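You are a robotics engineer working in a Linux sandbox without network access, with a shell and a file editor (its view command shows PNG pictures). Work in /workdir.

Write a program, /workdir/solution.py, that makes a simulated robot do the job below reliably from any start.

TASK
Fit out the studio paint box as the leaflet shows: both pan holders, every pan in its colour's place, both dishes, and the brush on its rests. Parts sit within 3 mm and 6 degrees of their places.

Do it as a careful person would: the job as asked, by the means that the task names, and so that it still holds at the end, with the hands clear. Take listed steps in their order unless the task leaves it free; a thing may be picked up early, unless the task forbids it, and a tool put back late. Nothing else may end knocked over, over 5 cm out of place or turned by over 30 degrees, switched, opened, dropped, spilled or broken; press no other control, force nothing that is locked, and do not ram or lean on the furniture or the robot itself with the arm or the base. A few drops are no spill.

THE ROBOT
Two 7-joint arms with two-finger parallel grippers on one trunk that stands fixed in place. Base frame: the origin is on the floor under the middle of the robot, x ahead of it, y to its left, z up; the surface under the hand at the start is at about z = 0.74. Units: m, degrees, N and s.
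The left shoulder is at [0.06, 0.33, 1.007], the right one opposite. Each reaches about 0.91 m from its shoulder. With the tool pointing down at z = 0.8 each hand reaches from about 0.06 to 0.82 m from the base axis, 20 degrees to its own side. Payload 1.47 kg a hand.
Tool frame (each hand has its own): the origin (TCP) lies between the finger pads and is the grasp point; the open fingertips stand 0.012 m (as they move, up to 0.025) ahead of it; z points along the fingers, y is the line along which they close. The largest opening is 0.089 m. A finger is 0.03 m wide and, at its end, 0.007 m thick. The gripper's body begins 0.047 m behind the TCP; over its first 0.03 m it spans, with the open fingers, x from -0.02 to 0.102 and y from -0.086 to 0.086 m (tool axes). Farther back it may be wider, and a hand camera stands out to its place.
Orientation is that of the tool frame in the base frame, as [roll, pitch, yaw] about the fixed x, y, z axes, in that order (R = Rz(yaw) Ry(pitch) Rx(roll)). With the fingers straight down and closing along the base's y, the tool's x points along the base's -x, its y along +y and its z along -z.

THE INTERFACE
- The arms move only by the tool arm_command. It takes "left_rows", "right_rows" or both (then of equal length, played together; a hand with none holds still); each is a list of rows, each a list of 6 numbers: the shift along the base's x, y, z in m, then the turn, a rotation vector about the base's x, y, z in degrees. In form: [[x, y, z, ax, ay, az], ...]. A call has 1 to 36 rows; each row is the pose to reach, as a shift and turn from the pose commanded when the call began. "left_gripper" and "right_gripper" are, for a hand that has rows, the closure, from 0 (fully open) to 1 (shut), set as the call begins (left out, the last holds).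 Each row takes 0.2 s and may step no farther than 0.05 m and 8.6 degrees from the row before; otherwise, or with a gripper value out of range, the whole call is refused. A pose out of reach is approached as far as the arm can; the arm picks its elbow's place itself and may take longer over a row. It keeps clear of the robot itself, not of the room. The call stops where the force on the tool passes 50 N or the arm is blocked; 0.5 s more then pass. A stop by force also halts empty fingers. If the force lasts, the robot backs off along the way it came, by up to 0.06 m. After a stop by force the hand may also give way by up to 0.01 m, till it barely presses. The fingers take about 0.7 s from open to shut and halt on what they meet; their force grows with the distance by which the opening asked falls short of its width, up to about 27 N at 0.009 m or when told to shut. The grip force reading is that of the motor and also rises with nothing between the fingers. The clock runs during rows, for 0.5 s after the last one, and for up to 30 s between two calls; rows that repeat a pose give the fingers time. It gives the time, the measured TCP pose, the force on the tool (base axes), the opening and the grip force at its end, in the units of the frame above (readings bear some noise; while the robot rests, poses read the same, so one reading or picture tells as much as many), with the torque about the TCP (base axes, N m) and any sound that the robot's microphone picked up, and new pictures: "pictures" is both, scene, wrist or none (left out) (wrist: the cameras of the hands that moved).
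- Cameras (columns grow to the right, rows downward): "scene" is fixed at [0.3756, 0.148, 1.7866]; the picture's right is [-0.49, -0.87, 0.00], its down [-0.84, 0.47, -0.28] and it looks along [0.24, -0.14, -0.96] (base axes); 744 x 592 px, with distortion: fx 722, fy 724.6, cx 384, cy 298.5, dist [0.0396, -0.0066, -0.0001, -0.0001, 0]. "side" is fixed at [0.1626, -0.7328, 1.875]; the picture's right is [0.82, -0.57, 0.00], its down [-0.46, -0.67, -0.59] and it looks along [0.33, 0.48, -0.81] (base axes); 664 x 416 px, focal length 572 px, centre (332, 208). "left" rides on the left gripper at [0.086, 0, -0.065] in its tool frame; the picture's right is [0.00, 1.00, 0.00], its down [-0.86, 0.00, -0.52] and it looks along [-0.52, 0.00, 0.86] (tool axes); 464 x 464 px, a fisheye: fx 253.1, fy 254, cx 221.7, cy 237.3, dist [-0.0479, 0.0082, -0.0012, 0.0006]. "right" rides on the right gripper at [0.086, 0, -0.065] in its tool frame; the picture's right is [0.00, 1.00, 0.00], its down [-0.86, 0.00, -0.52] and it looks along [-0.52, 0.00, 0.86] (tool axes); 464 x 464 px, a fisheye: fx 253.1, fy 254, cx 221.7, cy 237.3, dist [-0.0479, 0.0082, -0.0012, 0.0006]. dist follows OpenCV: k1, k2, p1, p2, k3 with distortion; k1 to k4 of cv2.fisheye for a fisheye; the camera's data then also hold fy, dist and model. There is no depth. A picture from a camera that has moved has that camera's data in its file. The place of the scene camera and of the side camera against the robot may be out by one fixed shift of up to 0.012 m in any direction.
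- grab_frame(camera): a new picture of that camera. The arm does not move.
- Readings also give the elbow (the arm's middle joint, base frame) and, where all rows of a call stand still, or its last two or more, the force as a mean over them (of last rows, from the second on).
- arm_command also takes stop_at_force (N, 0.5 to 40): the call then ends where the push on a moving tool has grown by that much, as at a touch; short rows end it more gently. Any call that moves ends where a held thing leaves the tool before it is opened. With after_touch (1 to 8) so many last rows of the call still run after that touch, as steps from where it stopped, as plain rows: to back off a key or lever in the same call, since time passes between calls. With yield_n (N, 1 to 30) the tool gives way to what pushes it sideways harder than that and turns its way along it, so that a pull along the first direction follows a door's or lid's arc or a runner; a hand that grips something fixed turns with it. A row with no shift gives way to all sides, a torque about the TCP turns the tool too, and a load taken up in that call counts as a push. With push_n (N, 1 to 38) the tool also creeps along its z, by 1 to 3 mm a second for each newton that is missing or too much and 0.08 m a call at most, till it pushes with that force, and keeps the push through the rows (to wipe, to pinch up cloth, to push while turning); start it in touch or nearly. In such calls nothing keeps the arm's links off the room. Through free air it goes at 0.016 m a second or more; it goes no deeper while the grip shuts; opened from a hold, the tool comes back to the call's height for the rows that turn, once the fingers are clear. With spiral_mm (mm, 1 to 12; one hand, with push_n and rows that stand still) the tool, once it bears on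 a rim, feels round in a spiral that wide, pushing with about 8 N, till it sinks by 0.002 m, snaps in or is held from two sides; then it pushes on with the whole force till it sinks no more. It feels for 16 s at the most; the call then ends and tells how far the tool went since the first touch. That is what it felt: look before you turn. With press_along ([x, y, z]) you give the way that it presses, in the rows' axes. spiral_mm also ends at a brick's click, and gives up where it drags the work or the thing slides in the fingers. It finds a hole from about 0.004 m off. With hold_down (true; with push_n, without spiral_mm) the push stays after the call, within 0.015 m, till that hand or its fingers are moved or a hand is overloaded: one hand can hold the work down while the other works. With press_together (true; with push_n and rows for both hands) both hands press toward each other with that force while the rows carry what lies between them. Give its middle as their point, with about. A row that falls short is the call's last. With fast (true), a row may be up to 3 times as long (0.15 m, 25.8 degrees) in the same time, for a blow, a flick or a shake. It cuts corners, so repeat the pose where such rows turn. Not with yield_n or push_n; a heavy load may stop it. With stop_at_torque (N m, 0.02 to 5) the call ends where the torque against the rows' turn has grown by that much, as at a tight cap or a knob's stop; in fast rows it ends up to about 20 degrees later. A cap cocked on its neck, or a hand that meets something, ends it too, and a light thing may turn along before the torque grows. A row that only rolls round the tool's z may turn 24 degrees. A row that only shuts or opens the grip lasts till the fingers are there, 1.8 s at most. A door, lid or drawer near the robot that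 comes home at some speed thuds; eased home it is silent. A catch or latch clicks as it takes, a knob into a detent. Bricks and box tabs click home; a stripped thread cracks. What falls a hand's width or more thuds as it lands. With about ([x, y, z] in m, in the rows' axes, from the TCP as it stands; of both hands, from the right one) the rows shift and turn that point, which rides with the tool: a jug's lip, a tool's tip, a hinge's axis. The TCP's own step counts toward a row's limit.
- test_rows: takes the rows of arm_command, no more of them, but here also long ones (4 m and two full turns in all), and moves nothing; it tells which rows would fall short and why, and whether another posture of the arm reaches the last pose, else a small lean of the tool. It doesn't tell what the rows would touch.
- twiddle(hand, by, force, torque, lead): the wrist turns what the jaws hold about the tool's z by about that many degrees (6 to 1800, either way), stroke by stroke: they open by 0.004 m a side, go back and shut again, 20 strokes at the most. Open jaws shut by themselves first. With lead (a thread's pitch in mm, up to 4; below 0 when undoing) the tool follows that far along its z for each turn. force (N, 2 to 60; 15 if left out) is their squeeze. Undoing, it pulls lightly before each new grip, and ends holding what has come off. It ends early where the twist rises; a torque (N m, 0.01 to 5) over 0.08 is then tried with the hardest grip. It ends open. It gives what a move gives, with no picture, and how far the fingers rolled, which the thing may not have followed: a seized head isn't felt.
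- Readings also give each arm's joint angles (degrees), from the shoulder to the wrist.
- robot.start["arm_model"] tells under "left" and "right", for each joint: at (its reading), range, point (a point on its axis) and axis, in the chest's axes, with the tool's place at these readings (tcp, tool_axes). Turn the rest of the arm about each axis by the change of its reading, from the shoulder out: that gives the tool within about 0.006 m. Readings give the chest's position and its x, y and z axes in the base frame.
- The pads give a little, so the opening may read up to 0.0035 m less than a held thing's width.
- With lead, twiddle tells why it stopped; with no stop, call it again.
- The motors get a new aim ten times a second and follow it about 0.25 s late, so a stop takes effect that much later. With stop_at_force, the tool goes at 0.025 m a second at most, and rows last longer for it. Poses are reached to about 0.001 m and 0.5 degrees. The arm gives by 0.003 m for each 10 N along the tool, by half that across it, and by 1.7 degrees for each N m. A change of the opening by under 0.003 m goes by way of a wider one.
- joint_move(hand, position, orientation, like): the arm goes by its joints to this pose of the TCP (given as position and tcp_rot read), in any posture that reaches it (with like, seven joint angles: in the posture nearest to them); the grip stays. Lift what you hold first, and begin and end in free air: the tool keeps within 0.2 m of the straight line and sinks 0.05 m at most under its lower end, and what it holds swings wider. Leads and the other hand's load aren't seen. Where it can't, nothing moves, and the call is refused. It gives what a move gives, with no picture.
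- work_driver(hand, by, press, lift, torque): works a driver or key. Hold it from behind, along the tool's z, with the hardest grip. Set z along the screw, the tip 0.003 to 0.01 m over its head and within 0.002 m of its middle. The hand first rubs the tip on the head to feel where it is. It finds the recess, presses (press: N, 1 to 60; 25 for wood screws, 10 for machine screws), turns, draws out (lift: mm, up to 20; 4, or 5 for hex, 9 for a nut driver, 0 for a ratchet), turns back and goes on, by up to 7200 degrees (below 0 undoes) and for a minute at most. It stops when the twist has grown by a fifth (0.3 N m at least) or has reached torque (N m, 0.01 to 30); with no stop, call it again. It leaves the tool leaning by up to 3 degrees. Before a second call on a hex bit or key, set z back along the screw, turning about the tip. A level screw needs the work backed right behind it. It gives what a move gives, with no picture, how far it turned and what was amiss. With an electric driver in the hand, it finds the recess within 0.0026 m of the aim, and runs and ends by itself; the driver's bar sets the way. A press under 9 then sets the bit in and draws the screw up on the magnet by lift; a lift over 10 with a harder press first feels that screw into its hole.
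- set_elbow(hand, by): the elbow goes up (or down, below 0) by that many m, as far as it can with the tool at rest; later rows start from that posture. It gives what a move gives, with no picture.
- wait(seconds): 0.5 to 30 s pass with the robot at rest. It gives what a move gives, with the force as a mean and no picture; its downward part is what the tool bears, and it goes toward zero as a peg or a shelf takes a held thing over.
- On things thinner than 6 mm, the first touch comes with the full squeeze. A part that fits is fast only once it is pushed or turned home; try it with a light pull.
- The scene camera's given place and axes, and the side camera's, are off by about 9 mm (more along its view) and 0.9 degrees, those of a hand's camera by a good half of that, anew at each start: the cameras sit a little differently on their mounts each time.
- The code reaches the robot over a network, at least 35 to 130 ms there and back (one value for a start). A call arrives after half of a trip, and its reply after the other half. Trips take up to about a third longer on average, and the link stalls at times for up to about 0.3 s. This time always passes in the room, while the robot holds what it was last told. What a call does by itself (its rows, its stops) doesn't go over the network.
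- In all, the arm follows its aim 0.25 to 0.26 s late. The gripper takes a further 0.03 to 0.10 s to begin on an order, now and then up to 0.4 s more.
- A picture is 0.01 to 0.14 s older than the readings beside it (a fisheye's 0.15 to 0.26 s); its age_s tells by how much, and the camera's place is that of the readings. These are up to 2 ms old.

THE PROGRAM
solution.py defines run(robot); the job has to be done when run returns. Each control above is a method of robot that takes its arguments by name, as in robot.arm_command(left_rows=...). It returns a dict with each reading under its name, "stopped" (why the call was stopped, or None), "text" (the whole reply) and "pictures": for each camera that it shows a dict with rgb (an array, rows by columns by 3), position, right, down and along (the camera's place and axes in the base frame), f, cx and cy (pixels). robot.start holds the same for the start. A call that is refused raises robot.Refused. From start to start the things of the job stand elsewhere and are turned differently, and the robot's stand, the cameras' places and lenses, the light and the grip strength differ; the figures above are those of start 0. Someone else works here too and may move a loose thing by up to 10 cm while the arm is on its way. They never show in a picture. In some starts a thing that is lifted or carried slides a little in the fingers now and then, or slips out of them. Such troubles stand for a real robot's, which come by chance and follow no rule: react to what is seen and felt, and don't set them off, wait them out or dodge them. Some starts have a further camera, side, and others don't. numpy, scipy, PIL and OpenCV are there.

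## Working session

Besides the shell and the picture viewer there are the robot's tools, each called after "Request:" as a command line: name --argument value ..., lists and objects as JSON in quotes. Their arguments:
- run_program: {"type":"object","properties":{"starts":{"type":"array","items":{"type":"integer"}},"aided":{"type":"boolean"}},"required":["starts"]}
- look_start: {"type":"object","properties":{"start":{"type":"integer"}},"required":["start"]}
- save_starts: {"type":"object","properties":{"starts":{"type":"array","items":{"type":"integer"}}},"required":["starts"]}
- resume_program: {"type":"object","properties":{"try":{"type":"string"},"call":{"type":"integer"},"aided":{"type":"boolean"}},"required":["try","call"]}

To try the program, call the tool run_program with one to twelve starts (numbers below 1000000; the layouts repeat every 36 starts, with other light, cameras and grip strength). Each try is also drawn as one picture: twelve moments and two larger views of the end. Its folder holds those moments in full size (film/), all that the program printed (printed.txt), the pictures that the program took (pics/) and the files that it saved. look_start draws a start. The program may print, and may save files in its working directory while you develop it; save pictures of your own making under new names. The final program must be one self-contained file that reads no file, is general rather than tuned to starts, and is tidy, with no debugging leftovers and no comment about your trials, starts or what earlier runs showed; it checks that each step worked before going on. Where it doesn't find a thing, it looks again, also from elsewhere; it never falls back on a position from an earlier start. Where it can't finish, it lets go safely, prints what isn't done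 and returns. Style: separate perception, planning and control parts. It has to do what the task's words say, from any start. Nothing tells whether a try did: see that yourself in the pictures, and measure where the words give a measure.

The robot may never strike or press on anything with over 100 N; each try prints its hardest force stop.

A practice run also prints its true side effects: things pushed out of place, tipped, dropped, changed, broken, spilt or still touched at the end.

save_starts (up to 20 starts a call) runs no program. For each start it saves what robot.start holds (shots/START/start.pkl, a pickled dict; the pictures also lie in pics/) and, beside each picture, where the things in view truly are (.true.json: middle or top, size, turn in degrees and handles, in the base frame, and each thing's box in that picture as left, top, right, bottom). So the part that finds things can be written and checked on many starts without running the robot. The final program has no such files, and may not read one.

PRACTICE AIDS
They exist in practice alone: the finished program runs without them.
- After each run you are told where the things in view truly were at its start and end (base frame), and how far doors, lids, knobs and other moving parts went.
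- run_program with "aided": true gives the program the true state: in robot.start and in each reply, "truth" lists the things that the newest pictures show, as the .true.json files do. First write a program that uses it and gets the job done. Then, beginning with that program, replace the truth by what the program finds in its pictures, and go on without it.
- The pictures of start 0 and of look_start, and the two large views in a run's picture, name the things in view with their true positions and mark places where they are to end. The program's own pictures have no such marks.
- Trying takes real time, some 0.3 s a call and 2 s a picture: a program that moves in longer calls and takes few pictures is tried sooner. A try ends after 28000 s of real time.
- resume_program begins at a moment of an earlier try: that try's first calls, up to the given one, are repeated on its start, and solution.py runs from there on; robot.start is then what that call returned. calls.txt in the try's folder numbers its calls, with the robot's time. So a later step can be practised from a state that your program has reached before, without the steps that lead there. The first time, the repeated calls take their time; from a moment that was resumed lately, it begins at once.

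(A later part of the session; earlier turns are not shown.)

```bash
cd /workdir && cat src/00_head.py src/10_hand.py src/12_shapes.py
```

```text
"""Fit out the studio paint box as its leaflet shows.

The file has five parts: the known shapes, perception (pictures to poses), planning (poses to
grasps and paths), control (paths to robot calls) and the job itself. Lengths are in metres and
angles in degrees; a pose is a 4 x 4 matrix, or a stack of them.
"""
import functools
import itertools
from collections import Counter
from dataclasses import dataclass, field, replace

import cv2
import numpy as np
from scipy.optimize import linear_sum_assignment
from scipy.spatial.transform import Rotation

MM = 1e-3
UP = np.array([0.0, 0.0, 1.0])
SIDES = ("left", "right")


# ----------------------------------------------------------------------------------------------
# Geometry
# ----------------------------------------------------------------------------------------------

def unit(v):
    v = np.asarray(v, float)
    return v / (np.linalg.norm(v, axis=-1, keepdims=True) + 1e-12)


def dot(a, b):
    return np.sum(a * b, axis=-1)


def wrap(angle, period=360.0):
    return (angle + period / 2) % period - period / 2


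def pose(position=(0, 0, 0), turn=(0, 0, 0)):
    """The pose with this position and this rotation vector; both may be stacked."""
    position, turn = np.broadcast_arrays(np.asarray(position, float), np.asarray(turn, float))
    out = np.zeros(position.shape[:-1] + (4, 4))
    matrices = Rotation.from_rotvec(np.radians(turn).reshape(-1, 3)).as_matrix()
    out[..., :3, :3] = matrices.reshape(turn.shape + (3,))
    out[..., :3, 3] = position
    out[..., 3, 3] = 1
    return out


def spin(axis, angle):
    """A turn about the x, y or z axis (0, 1, 2)."""
    return pose(turn=np.multiply.outer(angle, np.eye(3)[axis]))


def level(x, y, z, yaw=0.0):
    return pose(np.stack(np.broadcast_arrays(x, y, z), -1), np.multiply.outer(yaw, UP))


def inverse(frame):
    return np.linalg.inv(frame)


def origin(frame):
    return frame[..., :3, 3]


def turn_of(frame):
    """The rotation vector of a pose."""
    vectors = Rotation.from_matrix(frame[..., :3, :3].reshape(-1, 3, 3)).as_rotvec()
    return np.degrees(vectors).reshape(frame.shape[:-2] + (3,))


def yaw_of(frame):
    return np.degrees(np.arctan2(frame[..., 1, 0], frame[..., 0, 0]))


def lean_of(frame):
    """How far a pose's z axis is from upright."""
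    return np.degrees(np.arccos(np.clip(frame[..., 2, 2], -1, 1)))


def rotate(frame, vectors):
    return vectors @ np.swapaxes(frame[..., :3, :3], -1, -2)


def transform(frame, points):
    return rotate(frame, points) + frame[..., None, :3, 3]


def nudge(frame, shift=(0, 0, 0), turn=(0, 0, 0)):
    """A pose shifted, and turned about its own origin, along the base's axes."""
    out = pose(turn=turn) @ frame
    position = origin(frame) + np.asarray(shift, float)
    out = np.broadcast_to(out, np.broadcast_shapes(out.shape, position.shape[:-1] + (4, 4))).copy()
    out[..., :3, 3] = position
    return out


def step_between(a, b):
    """The shift and the turn that nudge the pose a to b."""
    return origin(b) - origin(a), turn_of(b @ inverse(a))


def turn_between(a, b):
    """The shortest rotation vector that takes the unit vector a to b."""
    axis = np.cross(a, b)
    return unit(axis) * np.degrees(np.arctan2(np.linalg.norm(axis, axis=-1), dot(a, b)))[..., None]


def grid(*values):
    """One flat array per argument, together running through every combination."""
    return [g.ravel() for g in np.meshgrid(*values, indexing="ij")]


CORNERS = np.array(list(itertools.product((-1.0, 1.0), repeat=3)))


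class Solids:
    """A set of oriented blocks, for tests of clearance and of sight."""

    def __init__(self, frames=(), halves=()):
        self.frames = np.asarray(frames, float).reshape(-1, 4, 4)
        self.halves = np.asarray(halves, float).reshape(-1, 3)

    @classmethod
    def spanning(cls, *spans):
        """Blocks along the axes, each given as x0, x1, y0, y1, z0, z1 in mm."""
        spans = np.array(spans, float).reshape(-1, 3, 2) * MM
        return cls(pose(spans.mean(2)), np.ptp(spans, axis=2) / 2)

    @classmethod
    def join(cls, sets):
        sets = [cls()] + list(sets)
        return cls(np.concatenate([s.frames for s in sets]), np.concatenate([s.halves for s in sets]))

    def __len__(self):
        return len(self.halves)

    def __getitem__(self, index):
        return Solids(self.frames[index], self.halves[index])

    def at(self, frame):
        return Solids(frame @ self.frames, self.halves)

    def grown(self, margin):
        return Solids(self.frames, np.maximum(self.halves + margin, 1e-5))

    def corners(self):
        return transform(self.frames, CORNERS * self.halves[:, None])

    def _local(self, points):
        return (points[..., None, :, :] - origin(self.frames)[:, None]) @ self.frames[:, :3, :3]

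    def distances(self, points):
        """From each block (rows) to each point (columns)."""
        outside = np.abs(self._local(np.reshape(points, (-1, 3)))) - self.halves[:, None]
        return np.linalg.norm(np.maximum(outside, 0), axis=-1)

    def near(self, points, radius):
        return self[self.distances(points).min(1, initial=np.inf) < radius]

    def _entries(self, starts, ends):
        """For each line, the share of its length at which it first enters a block."""
        start = self._local(starts)
        span = self._local(ends) - start + 1e-12
        a, b = (-self.halves[:, None] - start) / span, (self.halves[:, None] - start) / span
        enter, leave = np.minimum(a, b).max(-1), np.maximum(a, b).min(-1)
        return np.where((enter < leave) & (leave > 0), enter, np.inf).min(0, initial=np.inf)

    def hide(self, eye, points):
        """Which points lie behind or inside a block, seen from the eye."""
        return self._entries(eye[None], points) < 1

    def top(self, points):
        """The height of the highest block over or under each point."""
        ground = np.reshape(points, (-1, 3)) * [1, 1, 0]
        return 2 - self._entries(ground + 2 * UP, ground + UP)

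    def clearance(self, movers, frames, limit=20 * MM):
        """The least gap to the blocks `movers` at each of these poses (below 0: overlap)."""
        placed = (frames.reshape(-1, 1, 4, 4) @ movers.frames).reshape(-1, 4, 4)
        halves = np.tile(movers.halves, (len(placed) // len(movers), 1))
        close = self.distances(origin(placed)) < np.linalg.norm(halves, axis=1) + limit
        i, j = np.nonzero(close)
        gaps = np.full(len(placed), limit)
        np.minimum.at(gaps, j, block_gaps(self.frames[i], self.halves[i], placed[j], halves[j]))
        return gaps.reshape(frames.shape[:-2] + (len(movers),)).min(-1)


def block_gaps(frames_a, halves_a, frames_b, halves_b):
    """The widest gap along any separating axis, for pairs of blocks."""
    to_a = np.swapaxes(frames_a[:, :3, :3], 1, 2)
    turn = to_a @ frames_b[:, :3, :3]
    shift = (to_a @ (origin(frames_b) - origin(frames_a))[..., None])[..., 0]
    own, other = np.broadcast_to(np.eye(3), turn.shape), np.swapaxes(turn, 1, 2)
    crossed = np.cross(own[:, :, None], other[:, None]).reshape(-1, 9, 3)
    axes = np.concatenate([own, other, crossed], 1)
    length = np.linalg.norm(axes, axis=2)
    gaps = (np.abs(dot(axes, shift[:, None])) - dot(np.abs(axes), halves_a[:, None])
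            - dot(np.abs(axes @ turn), halves_b[:, None]))
    return np.where(length > 0.05, gaps / np.maximum(length, 0.05), -np.inf).max(1, initial=-np.inf)


# ----------------------------------------------------------------------------------------------
# Known shapes: the hand
# ----------------------------------------------------------------------------------------------

OPENINGS = np.array([0, 17.9, 30.5, 44.5, 62, 89]) * MM
CLOSURES = np.array([1, 0.8, 0.65, 0.5, 0.3, 0])
TIP_REACHES = np.array([24.4, 25.5, 25.0, 23.6, 20.6, 12.5]) * MM
PAD_HALF_WIDTH = 15 * MM

HAND_BODY = Solids.spanning((-25, 25, -55, 55, -90, -47), (-38, 38, -55, 55, -140, -90),
                            (-58, -32, -17, 17, -125, -78), (-48, 48, -48, 48, -270, -140))
HAND_CAMERA = Solids.spanning((72, 110, -17, 17, -100, -61), (20, 80, -25, 25, -105, -68))


def closure_for(opening):
    return float(np.interp(opening, OPENINGS, CLOSURES))


def tip_reach(opening):
    """How far the fingertips stand ahead of the TCP."""
    return np.interp(opening, OPENINGS, TIP_REACHES)


def finger_solids(opening, widest=None):
    """Both fingers in the tool frame; with `widest`, the room they sweep in opening to that."""
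    widest = opening if widest is None else widest
    inner, outer = opening / MM / 2, widest / MM / 2
    tip = max(tip_reach(opening), tip_reach(widest)) / MM
    finger = [(-15, 15, inner, outer + 7, tip - 40, tip), (-8, 8, inner, outer + 13.5, tip - 40, tip - 7),
              (-13, 13, inner, outer + 30, tip - 53, tip - 38),
              (-13, 13, inner, min(outer + 52, 86), tip - 75, tip - 50)]
    return Solids.spanning(*finger, *[(x0, x1, -y1, -y0, z0, z1) for x0, x1, y0, y1, z0, z1 in finger])


def hand_solids(opening, widest=None):
    return Solids.join([finger_solids(opening, widest), HAND_BODY, HAND_CAMERA])


# ----------------------------------------------------------------------------------------------
# Known shapes: the kit and its surroundings (drawn in mm)
# ----------------------------------------------------------------------------------------------

@dataclass(eq=False)
class Edges:
    """Short straight pieces of a shape's edges.

    Each has two ends, the normals of the faces on its left and right, and a sign: 1 if the left
    face looks lighter than what lies beyond the edge, -1 if darker, 0 if it may be either.
    `channels` mixes the colours in which that is judged. The edges of a `turned` shape are its
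    outline, which faces the eye from any side of its x axis.
    """
    ends: np.ndarray
    faces: np.ndarray
    signs: np.ndarray
    channels: np.ndarray = field(default_factory=lambda: np.eye(3, dtype=np.float32))
    turned: bool = False

    @classmethod
    def join(cls, *sets):
        return cls(*(np.concatenate([getattr(s, key) for s in sets]) for key in ("ends", "faces", "signs")))

    @classmethod
    def outline(cls, corners, z, sign=0, hole=False):
        """The border of a face that looks up; its corners run anticlockwise."""
        points = np.c_[corners[::-1] if hole else corners, np.full(len(corners), z)] * MM
        ends = np.stack([points, np.roll(points, -1, 0)], 1)
        walls = np.cross(unit(ends[:, 1] - ends[:, 0]), UP)
        return cls(ends, np.stack([np.broadcast_to(UP, walls.shape), walls], 1), np.full(len(ends), sign))

    @classmethod
    def block(cls, size):
        ends, faces = [], []
        for a, b in itertools.combinations(CORNERS, 2):
            if np.sum(a != b) == 1:
                ends.append(np.array([a, b]) * size / 2 * MM)
                faces.append(np.diag(a)[a == b])
        return cls(np.array(ends), np.array(faces), np.zeros(len(ends)))

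    def at(self, frame):
        return replace(self, ends=transform(frame, self.ends), faces=rotate(frame, self.faces))

    def split(self, length):
        """The same edges in pieces of about this length."""
        counts = np.maximum(np.round(np.linalg.norm(self.ends[:, 1] - self.ends[:, 0], axis=1) / length), 1)
        index = np.repeat(np.arange(len(counts)), counts.astype(int))
        shares = np.concatenate([np.c_[np.arange(n), np.arange(n) + 1] / n for n in counts])[..., None]
        ends = self.ends[index, :1] * (1 - shares) + self.ends[index, 1:] * shares
        return replace(self, ends=ends, faces=self.faces[index], signs=self.signs[index])

    def facing(self, frames, eye):
        """The poses at which to draw these edges for an eye."""
        if not self.turned:
            return frames
        sight = ((eye - origin(frames))[..., None, :] @ frames[..., :3, :3])[..., 0, :]
        return frames @ spin(0, np.degrees(np.arctan2(-sight[..., 1], sight[..., 2])))


def rectangle(length, width, x=0.0, y=0.0):
    return np.array([[-1, -1], [1, -1], [1, 1], [-1, 1]]) * [length / 2, width / 2] + [x, y]


def circle(radius, x=0.0, y=0.0, count=20):
    angles = np.arange(count) * 2 * np.pi / count
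    return np.c_[np.cos(angles), np.sin(angles)] * radius * (1 + 3.3 / count ** 2) + [x, y]


@dataclass(eq=False)
class Shape:
    """What is known of a kind of thing.

    `size` is that of its main body, centred on its origin. It looks the same after a turn by `period`.
    """
    name: str
    size: np.ndarray
    edges: Edges
    solids: Solids
    period: float = 180.0

    def __post_init__(self):
        self.size = np.array(self.size) * MM


class Face:
    """The face of a pan that looks up when the pan is turned by `lie`."""

    RIM = 1.3 * MM

    def __init__(self, shape, lie=(0, 0, 0)):
        self.shape, self.lie, self.painted = shape, pose(turn=lie), not any(lie)
        self.size = np.abs(self.lie[:3, :3]) @ shape.size
        self.frame = inverse(self.lie) @ pose([0, 0, self.size[2] / 2])

    def probes(self, slack):
        """Its middle, then three rings of points: inside its border, on its rim and outside it."""
        along, side = grid([-0.85, -0.3, 0.3, 0.85], [-1, 1])
        lengthwise = np.r_[np.c_[along, 0 * side], np.c_[0 * side, along]]
        outward = np.r_[np.c_[0 * along, side], np.c_[side, 0 * along]]
        steps = (-self.RIM - slack, -0.4 * self.RIM, slack) if self.painted else (-slack, slack, slack)
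        half = self.size[:2] / 2
        points = np.concatenate([[[0, 0]]] + [lengthwise * (half + steps[0]) + outward * (half + s) for s in steps])
        return np.c_[points, np.zeros(len(points))].astype(np.float32)

    @property
    def edges(self):
        length, width = self.size[:2] / MM
        outlines = [Edges.outline(rectangle(length, width), 0, sign=1)]
        if self.painted:
            outlines.append(Edges.outline(rectangle(length - 2 * self.RIM / MM, width - 2 * self.RIM / MM), 0, sign=-1))
        return Edges.join(*outlines).at(self.frame)


def pan_shape(name, width, length):
    edges = Edges.block(np.array([width, length, 10]))
    return Shape(name, (width, length, 10), edges,
                 Solids.spanning((-width / 2, width / 2, -length / 2, length / 2, -5, 5)))


def pocket_places(count):
    return (np.arange(count) - (count - 1) / 2) * 186 / count


def holder_shape(name, pan, count):
    pocket, width = pan.size[:2] / MM + 1.6, pan.size[1] / MM + 8
    edges = Edges.join(Edges.outline(rectangle(200, width), 4, sign=1),
                       *[Edges.outline(rectangle(*pocket, x), 4, sign=1, hole=True) for x in pocket_places(count)])
    solids = Solids.spanning((-100, 100, -width / 2, width / 2, -4, 4),
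                             (-100, -97, -8, 8, 4, 18), (97, 100, -8, 8, 4, 18))
    return Shape(name, (200, width, 8), edges.split(25 * MM), solids)


def dish_shape():
    edges = Edges.join(Edges.outline(circle(27), 9.5, sign=1), Edges.outline(circle(23.5), 10.5, sign=1, hole=True))
    bands = Solids.join([Solids.spanning((-27, 27, -7.3, 7.3, 2, 11), (-22, 22, -6, 6, -11, 2)).at(spin(2, angle))
                         for angle in range(0, 180, 30)])
    return Shape("dish", (54, 54, 22), edges, bands, period=1.0)


def brush_shape():
    corners = np.array([[-48, -5], [34.5, -5], [50, -0.5], [50, 0.5], [34.5, 5], [-48, 5]])
    golden = np.array([[1.0], [0.0], [-1.0]], np.float32)
    edges = replace(Edges.outline(corners, 0, sign=1), channels=golden, turned=True).split(10 * MM)
    return Shape("brush", (96, 10, 10), edges, Solids.spanning((-48, 50, -5, 5, -5, 5)), period=360.0)


def rest_solids(y=0.0, z=0.0):
    """The two forks that bear the brush, standing at this height."""
    forks = [(x - 3, x + 3, y0, y1, z, z + height) for x in (-22, 22)
             for y0, y1, height in ((y - 8.5, y + 8.5, 6), (y - 8.5, y - 5.5, 12), (y + 5.5, y + 8.5, 12))]
    return Solids.spanning(*forks)


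def box_shape():
    """The origin is the middle of the top face."""
    hollows = [rectangle(202, 40, 0, 56), rectangle(202, 29, 0, 5), circle(23, -83, -50), circle(23, 83, -50)]
    edges = Edges.join(Edges.outline(rectangle(232, 168), 0),
                       *[Edges.outline(h, 0, sign=1, hole=True) for h in hollows])
    solids = Solids.join([Solids.spanning((-116, 116, -84, 84, -18, 0)), rest_solids(-50)])
    return Shape("box", (232, 168, 18), edges.split(16 * MM), solids)


def leaflet_shape():
    """The origin is the middle of the lower edge; the board leans away along y."""
    edges = Edges.join(*[Edges.outline(rectangle(x1 - x0, y1 - y0, (x0 + x1) / 2, (y0 + y1) / 2), 0, sign=-1)
                         for x0, x1, y0, y1 in LEAFLET_PANELS])
    solids = Solids.join([Solids.spanning((-211, 211, 6, 306, -8, 0)).at(LEAFLET_SLOPE),
                          Solids.spanning((-211, 211, 5, 175, 0, 5), (-2000, 2000, 175, 200, 0, 1000))])
    return Shape("leaflet", (420, 297, 0), edges.split(20 * MM).at(LEAFLET_SLOPE), solids)


LEAFLET_SLOPE = spin(0, 60)
LEAFLET_PANELS = ((57, 194.3, 21.3, 120.3), (-94, 43, 33.7, 120.3))
LEAFLET_PLAN_MIDDLE, LEAFLET_PLAN_SCALE = np.array([125.7, 70.8]), 0.592
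LEAFLET_SHADE = 0.78

FULL_PAN, HALF_PAN = pan_shape("full pan", 19, 30), pan_shape("half pan", 16, 19)
FULL_HOLDER, HALF_HOLDER = holder_shape("full pan holder", FULL_PAN, 7), holder_shape("half pan holder", HALF_PAN, 8)
DISH, BRUSH, BOX, LEAFLET = dish_shape(), brush_shape(), box_shape(), leaflet_shape()
MAT = Shape("mat", (230, 230, 9), Edges.block(np.array([230, 230, 9])).split(20 * MM),
            Solids.spanning((-115, 115, -115, 115, -4.5, 4.5)))
STRIP = Shape("strip", (8, 86, 10), Edges.block(np.array([8, 86, 10])).split(20 * MM),
              Solids.spanning((-4, 4, -43, 43, -5, 5)))
CRADLE = Shape("cradle", (50, 17, 12), Edges.join(*[Edges.outline(rectangle(6, 17, x), 10) for x in (-22, 22)]),
               rest_solids())
PANS, HOLDERS = (FULL_PAN, HALF_PAN), (FULL_HOLDER, HALF_HOLDER)
LIES = ((0, 0, 0), (0, 90, 0), (90, 0, 0), (0, -90, 0), (-90, 0, 0), (0, 180, 0))
FACES = [Face(shape, lie) for shape in PANS for lie in LIES[:3]]


@dataclass
class Row:
    """A holder, the pans that it takes, and where its slot lies across the box (mm)."""
    holder: Shape
    pan: Shape
    count: int
    y: float


ROWS = (Row(FULL_HOLDER, FULL_PAN, 7, 56), Row(HALF_HOLDER, HALF_PAN, 8, 5))


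@dataclass(eq=False)
class Place:
    """Where a part belongs, in the box's frame; a pan's place also has its pocket's number and its holder's place."""
    name: str
    shape: Shape
    frame: np.ndarray
    step: int
    pocket: int = None
    within: "Place" = None


def kit_places():
    """Every part's place, with the leaflet's step that fills it."""
    places = []
    for step, row in enumerate(ROWS, 3):
        slot = Place(row.holder.name, row.holder, pose(np.array([0, row.y, 0]) * MM), 2)
        places += [slot] + [Place(f"{row.pan.name} {n + 1}", row.pan, pose(np.array([x, row.y, 5]) * MM), step, n, slot)
                            for n, x in enumerate(pocket_places(row.count))]
    places += [Place(f"dish {n}", DISH, pose(np.array([x, -50, 7]) * MM), 5) for n, x in ((1, -83), (2, 83))]
    places.append(Place("brush", BRUSH, pose(np.array([0, -50, 11]) * MM), 5))
    return sorted(places, key=lambda place: place.step)


PLACES = kit_places()


@dataclass(eq=False)
class Thing:
    """A shape at a pose. A part that sits where it belongs has that `seat`; a pan has the `tint` that was seen."""
    shape: Shape
    frame: np.ndarray
    quality: float = 1.0
    tint: np.ndarray = None
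    seat: Place = None
    inspected: bool = False

    @property
    def position(self):
        return origin(self.frame)

    @property
    def solids(self):
        return self.shape.solids.at(self.frame)

    @property
    def upright(self):
        return lean_of(self.frame) < 1
```

```bash
cd /workdir && cat src/20_camera.py src/22_fit.py
```

```text
# ----------------------------------------------------------------------------------------------
# Perception: the hand cameras
# ----------------------------------------------------------------------------------------------

class Camera:
    """A fisheye camera on a hand: its lens, its mount in the tool frame and its colour cast."""

    FIELD = 58.0

    def __init__(self, data, tool):
        self.focal = np.array([data["f"], data["fy"]], np.float32)
        self.centre = np.array([data["cx"], data["cy"]], np.float32)
        self.bend = np.array(data["dist"], np.float32)
        self.shape = data["rgb"].shape[:2]
        frame = pose(data["position"])
        frame[:3, :3] = Rotation.from_matrix(np.c_[data["right"], data["down"], data["along"]]).as_matrix()
        self.mount = inverse(tool) @ frame
        self.balance = np.ones(3, np.float32)
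        self._masks = {}

    def _stretch(self, angle):
        square = angle * angle
        k = self.bend
        return 1 + square * (k[0] + square * (k[1] + square * (k[2] + square * k[3])))

    def pixels(self, local):
        """Where points given in the camera's own frame appear."""
        radius = np.hypot(local[..., 0], local[..., 1]) + 1e-9
        angle = np.minimum(np.arctan2(radius, local[..., 2]), 1.5)
        return local[..., :2] * (angle * self._stretch(angle) / radius)[..., None] * self.focal + self.centre

    def rays(self, pixels):
        offset = (pixels - self.centre) / self.focal
        radius = np.linalg.norm(offset, axis=-1, keepdims=True) + 1e-9
        angle = radius
        for _ in range(6):
            angle = radius / self._stretch(angle)
        return np.concatenate([offset / radius * np.sin(angle), np.cos(angle)], -1)

    def mask(self, opening):
        """1 where the picture shows the room, 0 at its rim and where the hand is in the way."""
        key = round(opening / MM)
        if key not in self._masks:
            rows, columns = self.shape
            rays = self.rays(np.stack(np.meshgrid(np.arange(0, columns, 2), np.arange(0, rows, 2)), -1) + 0.5)
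            hand = Solids.join([finger_solids(opening).grown(0.8 * MM), HAND_BODY])
            hidden = hand.hide(origin(self.mount), transform(self.mount, rays.reshape(-1, 3)))
            free = ~hidden.reshape(rays.shape[:2]) & (rays[..., 2] > np.cos(np.radians(self.FIELD)))
            free = cv2.resize(free.astype(np.uint8), (columns, rows), interpolation=cv2.INTER_NEAREST)
            free = cv2.erode(free, np.ones((5, 5), np.uint8), borderValue=0)
            self._masks[key] = free.astype(np.float32)
        return self._masks[key]


def sample(image, pixels):
    """The image's values at these places, 0 outside it."""
    flat = np.ascontiguousarray(pixels, np.float32).reshape(-1, 2)
    padded = np.zeros((len(flat) // 1024 + 1, 1024, 2), np.float32)
    padded.reshape(-1, 2)[:len(flat)] = flat
    values = cv2.remap(image, padded, None, cv2.INTER_LINEAR)
    return values.reshape((-1,) + image.shape[2:])[:len(flat)].reshape(pixels.shape[:-1] + image.shape[2:])


class Picture:
    """One picture of a hand camera, with the tool pose at which it was taken."""

    def __init__(self, camera, rgb, tool, opening):
        self.camera, self.rgb, self.tool, self.opening = camera, rgb, tool, opening

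    @property
    def frame(self):
        return self.tool @ self.camera.mount

    @property
    def eye(self):
        return origin(self.frame)

    @property
    def image(self):
        return self.rgb * self.camera.balance

    def project(self, points):
        frame = self.frame.astype(points.dtype)
        return self.camera.pixels((points - origin(frame)) @ frame[:3, :3])

    def shows(self, pixels):
        return sample(self.camera.mask(self.opening), pixels) > 0.99


# ----------------------------------------------------------------------------------------------
# Perception: matching a shape's edges to pictures
# ----------------------------------------------------------------------------------------------

FREE, LEVEL, SLIDING = [0, 1, 2, 3, 4, 5], [0, 1, 2, 5], [0, 1, 5]


def best_pictures(pictures, point, count, cover=Solids()):
    """The nearest pictures that show this point."""
    showing = [p for p in pictures if p.shows(p.project(point[None]))[0] and not cover.hide(p.eye, point[None])[0]]
    return sorted(showing, key=lambda p: np.linalg.norm(p.eye - point))[:count]


def draw_edges(edges, frames, picture):
    """For each pose and edge piece: its ends in the picture, and whether it shows as a clear edge."""
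    to_camera = (inverse(picture.frame) @ edges.facing(frames, picture.eye)).astype(np.float32)
    local = transform(to_camera, edges.ends.reshape(-1, 3).astype(np.float32))
    pixels = picture.camera.pixels(local).reshape(len(frames), -1, 2, 2)
    eye = -(origin(to_camera)[:, None] @ to_camera[:, :3, :3])[:, 0]
    heights = eye @ edges.faces.reshape(-1, 3).T - dot(edges.faces, edges.ends[:, :1]).ravel()
    facing = heights.reshape(len(frames), -1, 2) / np.linalg.norm(eye, axis=1)[:, None, None]
    left, right = facing[..., 0], facing[..., 1]
    clear = np.where(edges.signs != 0, left > 0.2, np.maximum(left, right) > 0.15)
    return pixels, clear & picture.shows((pixels[:, :, 0] + pixels[:, :, 1]) / 2)


def across(pixels):
    """The lengths of pieces in a picture, and the unit vectors to their left."""
    span = pixels[..., 1, :] - pixels[..., 0, :]
    length = np.hypot(span[..., 0], span[..., 1]) + 1e-6
    return length, span[..., ::-1] * np.array([1, -1], np.float32) / length[..., None]


def contrast(difference, signs):
    """The size of a colour difference, counting only channels that have the expected sign."""
    difference = np.where(signs[..., None] * difference < 0, 0, difference)
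    return np.sqrt(np.einsum("...i,...i", difference, difference) / difference.shape[-1])


class Score:
    """Rates poses of a model by how well these pictures show it; `width` is the slack in pixels."""

    def __init__(self, pictures, width=1.35):
        self.pictures, self.width = pictures, width
        self.images = [self.prepare(p.image) for p in pictures]

    def best(self, model, frames, count):
        return frames[np.argsort(-self(model, frames))[:count]]

    def climb(self, model, frames, shift, turn, moves=FREE, rounds=6, count=40):
        """Improve each of these poses by random trials that grow finer; gives them and their scores, best first."""
        random = np.random.default_rng(0)
        spread = np.isin(np.arange(6), moves) * np.repeat([shift, turn], 3)
        rows = np.arange(len(frames))
        for done in range(rounds):
            steps = random.normal(size=(len(frames), count, 6)) * spread * 0.3 ** (done / (rounds - 1))
            steps[:, 0] = 0
            trials = nudge(frames[:, None], steps[..., :3], steps[..., 3:])
            scores = self(model, trials)
            best = np.take_along_axis(steps, np.argsort(-scores, 1)[:, :4, None], 1).mean(1)
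            trials[:, 0] = nudge(frames, best[:, :3], best[:, 3:])
            scores[:, 0] = self(model, trials[:, 0])
            frames, values = trials[rows, scores.argmax(1)], scores.max(1)
        order = np.argsort(-values)
        return frames[order], values[order]


class EdgeScore(Score):
    """The share of a shape's edges that lie on edges in the pictures."""

    FIRM = 0.12

    def prepare(self, image):
        return np.log(cv2.GaussianBlur(image, (0, 0), self.width * 0.55) + 0.1)

    def __call__(self, edges, frames):
        flat = frames.reshape(-1, 4, 4)
        found, sought = np.zeros(len(flat)), np.full(len(flat), 10.0)
        for picture, image in zip(self.pictures, self.images):
            pixels, clear = draw_edges(edges, flat, picture)
            pose_index, piece = np.nonzero(clear)
            pixels = pixels[clear]
            length, left = across(pixels)
            difference = 0
            for share in (0.2, 0.5, 0.8):
                spot = pixels[:, 0] * share + pixels[:, 1] * (1 - share)
                difference += sample(image, spot + self.width * left) - sample(image, spot - self.width * left)
            strength = contrast(difference @ edges.channels / 3, edges.signs[piece].astype(np.float32)) ** 1.5
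            found += np.bincount(pose_index, length * strength / (strength + self.FIRM ** 1.5), len(flat))
            sought += np.bincount(pose_index, length, len(flat))
        return (found / sought).reshape(frames.shape[:-2])


class FaceScore(Score):
    """How well a pan's face has the colour of its middle right up to its border, and no farther.

    The weakest of its four sides counts most, so that a piece of something longer rates low.
    """

    def prepare(self, image):
        return cv2.GaussianBlur(image, (0, 0), self.width * 0.3)

    def __call__(self, face, frames):
        def by_side(ring):
            return ring.reshape(-1, 2, 4, 2).mean(2).reshape(-1, 4)

        flat = (frames @ face.frame).reshape(-1, 4, 4).astype(np.float32)
        total, weight = np.zeros((len(flat), 4)), 0.2
        for picture, image in zip(self.pictures, self.images):
            pixel = np.linalg.norm(picture.eye - origin(flat[0])) / picture.camera.focal[0]
            slack = max(self.width * pixel, (self.width - 0.7) * 1.2 * MM)
            pixels = picture.project(transform(flat, face.probes(slack)))
            colours, shown = sample(image, pixels), picture.shows(pixels)
            apart = colours[:, 1:] - colours[:, :1]
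            inside, rim, outside = np.split(np.sqrt(np.einsum("...i,...i", apart, apart) / 3), 3, 1)
            step = np.maximum(np.maximum(rim, outside) - inside, 0)
            rating = 1.6 * by_side(step / (step + 0.3))
            if not face.painted:
                lighter = colours[:, :1].mean(2) / (by_side(colours[:, -16:].mean(2)).mean(1, keepdims=True) + 0.01)
                rating *= np.clip(1.5 - 5 * saturation(colours[:, :1]), 0, 1) * np.clip(5 * (lighter - 0.95), 0, 1)
            facing = dot(unit(picture.eye - origin(flat)), flat[:, :3, 2])
            share = np.clip(2 * facing - 0.5, 0, 1)[:, None] * shown[:, :1] * (by_side(shown[:, -16:]) == 1)
            total, weight = total + share * rating, weight + share
        sides = total / weight
        return (0.6 * sides.mean(1) + 0.4 * sides.min(1)).reshape(frames.shape[:-2])


def saturation(colours):
    """How far colours are from the white of the pans."""
    return np.ptp(colours / np.float32([1, 1, 1.08]), axis=-1) / (colours.mean(-1) + 0.02)


def match_edges(edges, frame, picture, reach, cover):
    """Look across each edge piece for the edge in the picture: points, targets, directions, weights."""
    pixels, clear = (a[0] for a in draw_edges(edges, frame[None], picture))
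    placed = edges.at(edges.facing(frame, picture.eye))
    points = placed.ends.mean(1)
    slant = dot(placed.faces, unit(picture.eye - points)[:, None]).min(1)
    clear &= ((edges.signs != 0) | (slant < 0) | (slant > 0.2)) & ~cover.hide(picture.eye, points)
    points, pixels, signs = points[clear], pixels[clear], edges.signs[clear]
    length, left = across(pixels)
    middle = picture.project(points)
    offsets = np.arange(-reach - 1, reach + 1.01, 0.25)
    spots = (middle[:, None, None] + left[:, None, None] * offsets[:, None, None]
             + (pixels[:, 1] - pixels[:, 0])[:, None, None] * np.linspace(-0.35, 0.35, 7)[:, None])
    profile = sample(picture.image, spots).mean(2)
    slope = contrast((profile[:, 6:] - profile[:, :-6]) @ edges.channels, signs[:, None])
    offsets = offsets[3:-3]
    peaks = (slope[:, 1:-1] >= slope[:, :-2]) & (slope[:, 1:-1] > slope[:, 2:])
    index = np.argmax(peaks * slope[:, 1:-1] * np.exp(-0.5 * (offsets[1:-1] / reach) ** 2), 1) + 1
    rows = np.arange(len(index))
    before, top, after = slope[rows, index - 1], slope[rows, index], slope[rows, index + 1]
    offset = offsets[index] + 0.125 * np.clip((before - after) / (before - 2 * top + after - 1e-9), -1, 1)
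    relative = top / (profile.mean((1, 2)) + 0.1)
    weights = peaks[rows, index - 1] * np.minimum(length / 10, 1.5) * relative ** 2 / (relative ** 2 + 0.1 ** 2)
    return points, middle + left * offset[:, None], left, weights


def fit(edges, frame, pictures, moves, reaches=(3, 2, 1.5), cover=Solids(), cameras=()):
    """Move a shape's edges until they meet those in the pictures; the mounts of `cameras` are fitted too.

    Gives the pose, and the share of the edges that were then found in place.
    """
    edges = edges.split(max(np.ptp(edges.ends, axis=(0, 1)).max() / 12, 6 * MM))
    scales = np.repeat([MM, 1.0], 3)
    quality = 0.0
    for reach in reaches:
        matches = [match_edges(edges, frame, p, reach, cover) for p in pictures]
        weights = np.concatenate([np.zeros(0)] + [m[3] for m in matches])
        if weights.sum() < 2:
            return frame, 0.0
        mounts = [camera.mount for camera in cameras]

        def apply(change):
            step = np.zeros(6)
            step[moves] = change[:len(moves)]
            for camera, mount, part in zip(cameras, mounts, change[len(moves):].reshape(-1, 6) * scales):
                camera.mount = mount @ pose(part[:3], part[3:])
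            return nudge(frame, step[:3] * MM, step[3:])

        def misses(change):
            motion = apply(change) @ inverse(frame)
            return np.concatenate([dot(p.project(transform(motion, points)) - targets, left)
                                   for p, (points, targets, left, _) in zip(pictures, matches)])

        count = len(moves) + 6 * len(cameras)
        start = misses(np.zeros(count))
        slopes = np.stack([(misses(0.1 * row) - start) / 0.1 for row in np.eye(count)], 1)
        change = np.zeros(count)
        for tolerance in reach * np.array([1, 0.5, 0.3, 0.25, 0.25]):
            trust = weights / (1 + ((start + slopes @ change) / tolerance) ** 2)
            change = -np.linalg.solve(slopes.T * trust @ slopes + 0.02 * np.eye(count), slopes.T * trust @ start)
        found = (weights > 0.1) & (np.abs(start + slopes @ change) < 0.8)
        frame, quality = apply(change), found.mean()
    return frame, quality
```

```bash
cd /workdir && cat src/24_find.py src/26_pans.py
```

```text
# ----------------------------------------------------------------------------------------------
# Perception: the large things, found by their colours
# ----------------------------------------------------------------------------------------------

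def balance_colours(camera, pictures):
    """Scale a camera's channels so that the table, which fills most of its pictures, reads 1."""
    values = np.concatenate([p.rgb[camera.mask(p.opening) > 0][::37] for p in pictures if p.camera is camera])
    lightness = values.sum(1, dtype=float)
    camera.balance = (1 / np.median(values[lightness > np.median(lightness)], 0)).astype(np.float32)


def mosaic(pictures, points, layer=lambda picture: picture.image, focus=4):
    """What the pictures show at these points, the near and steep views counting most."""
    points = points.astype(np.float32)
    total, weight = 0.0, 1e-9
    for picture in pictures:
        pixels, sight = picture.project(points), picture.eye.astype(np.float32) - points
        share = picture.shows(pixels) * (0.25 * sight[..., 2] / np.einsum("...i,...i", sight, sight)) ** focus
        total = total + sample(layer(picture), pixels) * share[..., None]
        weight = weight + share
    return total / weight[..., None]


def hue_mask(colours, red, blue):
    """Where the ratios of red and of blue to green lie within these bounds."""
    green = colours[..., 1] + 1e-3
    r, b = colours[..., 0] / green, colours[..., 2] / green
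    return ((red[0] < r) & (r < red[1]) & (blue[0] < b) & (b < blue[1]) & (green > 0.05)).astype(np.float32)


HUES = {"box": ((1.1, 1.6), (0.72, 1.05)), "mat": ((0.6, 0.94), (1.02, 1.2)), "holder": ((0.9, 1.05), (1.13, 1.5)),
        "brush": ((1.1, 1.6), (0.0, 0.65)), "table": ((0.93, 1.07), (0.92, 1.07)), "print": ((1.25, 2.0), (0.7, 1.1)),
        "strip": ((1.05, 1.4), (0.55, 0.92))}


class Chart:
    """A grid over the table, for pictures from straight above; rows run along x."""

    def __init__(self, cell):
        self.cell = cell
        self.xy = np.stack(np.meshgrid(np.arange(0.2, 1.0, cell), np.arange(-0.72, 0.72, cell), indexing="ij"), -1)

    def points(self, z):
        return np.concatenate([self.xy, np.full(self.xy.shape[:2] + (1,), z)], -1)

    def footprint(self, solids):
        mask = np.zeros(self.xy.shape[:2], np.uint8)
        for corners in solids.corners():
            cells = np.round((corners[:, :2] - self.xy[0, 0]) / self.cell)[:, ::-1].astype(np.int32)
            cv2.fillConvexPoly(mask, cv2.convexHull(cells), 1)
        return mask

    def best_rectangle(self, mask, size, border):
        """The place and yaw where a rectangle holds most of the mask, with least of it just outside."""
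        reach = int((np.hypot(*size[:2]) / 2 + border) / self.cell)
        x, y = np.mgrid[-reach:reach + 1, -reach:reach + 1] * self.cell
        best = -np.inf, None, None
        for yaw in np.arange(0, 180, 4.0):
            c, s = np.cos(np.radians(yaw)), np.sin(np.radians(yaw))
            outside = np.maximum(np.abs(c * x + s * y) - size[0] / 2, np.abs(c * y - s * x) - size[1] / 2)
            inner, outer = outside < 0, (outside >= 0) & (outside < border)
            response = cv2.filter2D(mask, -1, inner / inner.sum() - outer / outer.sum(), borderType=cv2.BORDER_CONSTANT)
            if response.max() > best[0]:
                best = response.max(), self.xy.reshape(-1, 2)[response.argmax()], yaw
        return best


def find_box(pictures, table):
    chart = Chart(4 * MM)
    top = table + BOX.size[2]
    wood = hue_mask(mosaic(pictures, chart.points(top)), *HUES["box"])
    cover, place, yaw = chart.best_rectangle(wood, BOX.size, 16 * MM)
    if cover < 0.25:
        return None
    frames = level(*place, top, yaw + np.array([0, 180]))
    score = EdgeScore(best_pictures(pictures, origin(frames[0]), 8), width=2.5)
    frames, scores = score.climb(BOX.edges, frames, 4 * MM, 2, SLIDING)
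    return Thing(BOX, frames[0], scores[0])


def calibrate(cameras, pictures, box):
    """Fit the cameras' mounts and the box's pose together, trying the box either way round."""
    views = [p for camera in cameras
             for p in best_pictures([p for p in pictures if p.camera is camera], box.position, 9)]
    outline = Edges.outline(rectangle(*BOX.size[:2] / MM), 0)
    frame, _ = fit(outline, box.frame, views, LEVEL, (16, 12, 8, 5, 3), cameras=cameras)
    frames = frame @ spin(2, np.array([0, 180]))
    frame = frames[EdgeScore(views, width=1.8)(BOX.edges, frames).argmax()]
    box.frame, box.quality = fit(BOX.edges, frame, views, LEVEL, (3, 2, 1.5, 1.5), cameras=cameras)


def find_mats(pictures, table):
    chart = Chart(4 * MM)
    top = table + MAT.size[2]
    colours = mosaic(pictures, chart.points(top))
    mask = np.maximum(hue_mask(colours, *HUES["mat"]), hue_mask(colours, *HUES["holder"]))
    mats = []
    while True:
        cover, place, yaw = chart.best_rectangle(mask, MAT.size, 16 * MM)
        if cover < 0.5:
            return mats
        guess = level(*place, top - MAT.size[2] / 2, yaw)
        views = best_pictures(pictures, origin(guess), 8)
        frames, _ = EdgeScore(views, width=2.5).climb(MAT.edges, guess[None], 5 * MM, 2, SLIDING, count=100)
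        mats.append(Thing(MAT, *fit(MAT.edges, frames[0], views, SLIDING)))
        mask[chart.footprint(mats[-1].solids) > 0] = 0


def find_leaflet(pictures, table):
    """Slide the board's plane away from the robot until its two large brown panels appear on it."""
    cell = 6 * MM
    depths, sideways, heights = np.arange(0.6, 1.0, cell), np.arange(-0.5, 0.5, cell), np.arange(0, 0.13, cell)
    boards = level(depths, 0, table, -90)
    u, v = np.meshgrid(sideways, heights)
    points = transform(boards @ LEAFLET_SLOPE, np.c_[u.ravel(), v.ravel(), 0 * u.ravel()])
    brown = mosaic(pictures, points, lambda p: hue_mask(p.image, *HUES["print"])[..., None].repeat(2, 2), focus=2)
    u, v = np.meshgrid(np.arange(-35, 36) * cell / MM, heights / MM)
    panels = sum((x0 < u) & (u < x1) & (y0 < v) & (v < y1) for x0, x1, y0, y1 in LEAFLET_PANELS).astype(np.float32)
    fits = np.array([cv2.matchTemplate(layer, panels - panels.mean(), cv2.TM_CCORR)[0]
                     for layer in brown[..., 0].reshape(len(depths), len(heights), -1).astype(np.float32)])
    i, j = np.unravel_index(fits.argmax(), fits.shape)
    frame = boards[i] @ pose([sideways[j + 35], 0, 0])
    views = best_pictures(pictures, origin(frame @ LEAFLET_SLOPE @ pose([0.05, 0.06, 0])), 6)
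    frames, _ = EdgeScore(views, width=3).climb(LEAFLET.edges, frame[None], 6 * MM, 2, SLIDING, count=150)
    leaflet = Thing(LEAFLET, *fit(LEAFLET.edges, frames[0], views, SLIDING, (5, 3, 2)))
    return leaflet if leaflet.quality > 0.3 else None


def read_leaflet(pictures, leaflet):
    """The colour that the leaflet's view from above shows in each pocket, for each size of pan."""
    paints = {}
    for row in ROWS:
        pockets = np.c_[pocket_places(row.count), np.full(row.count, row.y)]
        spots = np.c_[LEAFLET_PLAN_MIDDLE + LEAFLET_PLAN_SCALE * pockets, np.zeros(row.count)] * MM
        spots = transform(leaflet.frame @ LEAFLET_SLOPE, spots)
        paints[row.pan] = np.array([colour_at(spot, best_pictures(pictures, spot, 3)) for spot in spots]) / LEAFLET_SHADE
    return paints


def colour_at(point, views):
    """The colour there; the darker readings count most, since glare only lightens."""
    patch = np.stack(grid([-1, 0, 1], [-1, 0, 1]), -1)
    readings = [sample(p.image, p.project(point[None]) + patch).mean(0) for p in views]
    return np.quantile(readings or [[0, 0, 0]], 0.35, axis=0)


def find_long_things(shapes, hue, pictures, table, known):
    """One thing for each of these shapes: long patches of their colour, each matched in every way it can lie."""
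    chart = Chart(3 * MM)
    hidden = chart.footprint(known) > 0
    masks = {z: hue_mask(mosaic(pictures, chart.points(z)), *HUES[hue]) * ~hidden
             for z in table + np.array([12, 25]) * MM}
    found, missing, smallest = [], list(shapes), shapes[-1]
    for _ in range(len(shapes) + 2):
        cover, place, yaw, z = max(((*chart.best_rectangle(mask, smallest.size, 12 * MM), z)
                                    for z, mask in masks.items()), key=lambda patch: patch[0])
        if cover < 0.2 or not missing:
            break
        guess, views = level(*place, z, yaw), best_pictures(pictures, np.r_[place, z], 5)
        thing = max((match_long_thing(shape, guess, views) for shape in set(missing)), key=lambda t: t.quality)
        if thing.quality > 0.4:
            found.append(thing)
            missing.remove(thing.shape)
        for mask in masks.values():
            mask[chart.footprint(smallest.solids.at(guess).grown(8 * MM)) > 0] = 0
    return found


def match_long_thing(shape, guess, views):
    along, aside, lift, flip = grid(np.arange(-12, 13, 4) * MM, np.arange(-9, 10, 3) * MM, np.arange(-14, 9, 3.5) * MM,
                                    [0, 180] if shape is BRUSH else [0])
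    frames = guess @ pose(np.c_[along, aside, lift]) @ spin(2, flip)
    rough, fine = EdgeScore(views, width=2.2), EdgeScore(views)
    frames, _ = rough.climb(shape.edges, rough.best(shape.edges, frames, 8), 2 * MM, 1.5, rounds=3, count=25)
    frames, _ = fine.climb(shape.edges, frames, 1 * MM, 0.8, rounds=3, count=25)
    return level_or_leaning(shape, frames[0], views)


def level_or_leaning(shape, frame, views):
    """Fit a shape from this guess; it counts as level unless leaning fits clearly better."""
    leaning, _ = fit(shape.edges, frame, views, FREE)
    leaning = shape.edges.facing(leaning, origin(leaning) + UP)
    flat, _ = fit(shape.edges, level(*origin(leaning), yaw_of(leaning)), views, LEVEL)
    scores = EdgeScore(views)(shape.edges, np.array([flat, leaning]))
    return Thing(shape, leaning, scores[1]) if scores[1] > scores[0] + 0.04 else Thing(shape, flat, scores[0])


def find_clutter(pictures, table, known):
    """Whatever else covers a wide patch of the table, or is no table at all, as low and high blocks."""
    chart = Chart(6 * MM)
    colours = mosaic(pictures, chart.points(table + 5 * MM))
    other = (hue_mask(colours, *HUES["table"]) == 0) & (chart.footprint(known.grown(8 * MM)) == 0)
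    other = cv2.morphologyEx(other.astype(np.uint8), cv2.MORPH_CLOSE, np.ones((2, 2)))
    other &= cv2.dilate(cv2.morphologyEx(other, cv2.MORPH_OPEN, np.ones((7, 7))), np.ones((7, 7)))
    spans = []
    for mask, height in ((other, 12), (cv2.erode(other, np.ones((5, 5))), 45)):
        for x, row in zip(chart.xy[::2, 0, 0] / MM, mask[::2]):
            ends = (np.flatnonzero(np.diff(np.r_[0, row, 0])) - 0.5) * chart.cell + chart.xy[0, 0, 1]
            spans += [(x - 6, x + 6, y0, y1, 0, height) for y0, y1 in ends.reshape(-1, 2) / MM]
    return Solids.spanning(*spans).at(level(0, 0, table))


# ----------------------------------------------------------------------------------------------
# Perception: pans and dishes, found where a small patch of even colour has a closed border
# ----------------------------------------------------------------------------------------------

def even_patches(picture, floors, cover):
    """Where such patches lie if they are a pan's height over the ground, and their areas (mm2)."""
    image = cv2.GaussianBlur(picture.image, (0, 0), 0.8)
    slope = np.sqrt(sum(cv2.Sobel(image, -1, *way) ** 2 for way in ((1, 0), (0, 1))).mean(2)) / 8 / (image.mean(2) + 0.4)
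    patches = []
    for limit in (0.015, 0.035):
        even = (slope < limit) | (picture.camera.mask(picture.opening) == 0)
        _, _, stats, middles = cv2.connectedComponentsWithStats(even.astype(np.uint8), connectivity=4)
        compact = (stats[:, 4] >= 8) & (stats[:, 4] > 0.3 * stats[:, 2] * stats[:, 3])
        patches.append(np.c_[middles, stats[:, 4]][compact])
    patches = np.concatenate(patches)
    rays = rotate(picture.frame, picture.camera.rays(patches[:, :2]))
    rays, counts = rays[rays[:, 2] < -0.45], patches[rays[:, 2] < -0.45, 2]
    points = np.tile(origin(floors.frames[0]), (len(rays), 1))
    for _ in range(3):
        ranges = (floors.top(points) + 11 * MM - picture.eye[2]) / rays[:, 2]
        points = picture.eye + rays * ranges[:, None]
    areas = counts * (ranges / picture.camera.focal[0] / MM) ** 2 / -rays[:, 2]
    return np.c_[points, areas][(ranges < 0.42) & ~cover.hide(picture.eye, points)]


def agreed_spots(patches, areas, radius, least):
    """Where at least so many pictures have a patch whose area lies within these bounds, the surest first."""
    kept = [p[(areas[0] < p[:, 3]) & (p[:, 3] < areas[1]), :3] for p in patches]
    points, sources = np.concatenate(kept), np.repeat(np.arange(len(kept)), [len(k) for k in kept])
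    together = np.linalg.norm(points[:, None, :2] - points[:, :2], axis=2) < radius
    votes = np.array([len(set(sources[row])) for row in together], int)
    spots = []
    for index in np.argsort(-votes)[:np.sum(votes >= least)]:
        spot = points[together[index]].mean(0)
        if all(np.linalg.norm((spot - other)[:2]) > 1.25 * radius for other in spots):
            spots.append(spot)
    return spots


def match_dish(spot, pictures, floors):
    views = best_pictures(pictures, spot, 5)
    x, y, lift = grid(np.arange(-10, 11, 2.5) * MM, np.arange(-10, 11, 2.5) * MM, np.arange(4, 20, 3) * MM)
    frames = level(spot[0] + x, spot[1] + y, floors.top(spot) + lift)
    rough, fine = EdgeScore(views, 2.0), EdgeScore(views)
    frames, _ = rough.climb(DISH.edges, rough.best(DISH.edges, frames, 5), 1.2 * MM, 7, rounds=3, count=30)
    frames, _ = fine.climb(DISH.edges, frames, 0.7 * MM, 4, rounds=4, count=30)
    return level_or_leaning(DISH, frames[0], views)


LEANS = pose(turn=[(25, 0, 0), (-25, 0, 0), (0, 35, 0), (0, -35, 0)])


def depth_below(shape, frame):
    """How far a shape's body reaches below its origin at this pose."""
    return np.abs(frame[..., 2, :3]) @ shape.size / 2


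def match_pan(spot, pictures, floors, solids):
    """The pan that the pictures show best near a spot: level on any face, or leaning where the ground is uneven."""
    x, y, yaw = grid(np.arange(-6, 7, 3) * MM, np.arange(-6, 7, 3) * MM, np.arange(0, 180, 15))
    around = np.c_[x, y, 0 * x]
    solids, floor = solids.near(spot, 0.15), floors.top(spot + around)
    lowest = floors.top(spot + 3 * around[::12]).min()
    uneven = solids.top(spot + 3 * around[::12]).max() > lowest + 2 * MM
    views = best_pictures(pictures, np.r_[spot[:2], floor.max() + 10 * MM], 5, solids)
    rough, fine = FaceScore(views[:3], 2.8), FaceScore(views)
    found = [Thing(HALF_PAN, pose(spot), 0.0)]

    def search(face, frames, moves, rounds, doubt):
        frames = frames[solids.near(spot, 40 * MM).distances(origin(frames)).min(0, initial=1) > 4 * MM]
        if len(frames):
            frames, scores = fine.climb(face, rough.best(face, frames, 4), 1.4 * MM, 6, moves, rounds, 5 * rounds)
            sunk = max(-solids.clearance(face.shape.solids, frames[0]) - 2.5 * MM, 0)
            found.append(Thing(face.shape, frames[0], scores[0] - doubt - 0.15 * sunk / MM))

    for face in FACES:
        flat = level(spot[0] + x, spot[1] + y, floor + face.size[2] / 2, yaw) @ face.lie
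        search(face, flat, SLIDING, 5, 0 if face.painted else 0.04)
        if face.painted and uneven:
            search(face, np.concatenate([level(spot[0] + x, spot[1] + y, lowest + depth_below(face.shape, lean), yaw)
                                         @ lean for lean in LEANS]), FREE, 8, 0.08)
    return read_paint(max(found, key=lambda pan: pan.quality), pictures, solids)


def read_paint(pan, pictures, solids):
    """Tell a pan's painted face from its white base, by colour or by a lighter rim; the pan is turned over to suit."""
    def look(frame):
        normal, points = frame[:3, 2], transform(frame @ face.frame, face.probes(0))
        spot, rim = points[0] + 3 * MM * (UP - normal * normal[2]), np.split(points[1:], 3)[1]
        views = best_pictures([p for p in pictures if unit(p.eye - spot) @ normal > 0.3], spot, 5, solids)
        if not views:
            return 0.11, frame, None
        tint = colour_at(spot, views)
        lighter = np.median([np.quantile(sample(p.image, p.project(rim)).mean(1), 0.3) for p in views])
        return saturation(tint) + max(lighter / (tint.mean() + 0.02) - 1, 0), frame, tint

    face = Face(pan.shape)
    sides = look(pan.frame), look(pan.frame @ spin(1, 180))
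    note("paint", pan, sides[0][0], sides[1][0]) if len(pictures) < 6 else None
    _, pan.frame, pan.tint = max(sides, key=lambda side: side[0])
    return pan


def tint_distance(a, b):
    """Between every colour of a (rows) and of b (columns): mostly by hue, a little by lightness."""
    a, b = (np.c_[c / (c.sum(1, keepdims=True) + 0.01), 0.15 * np.log(c.mean(1) + 0.05)] for c in (a, b))
    return np.linalg.norm(a[:, None] - b, axis=2)
```

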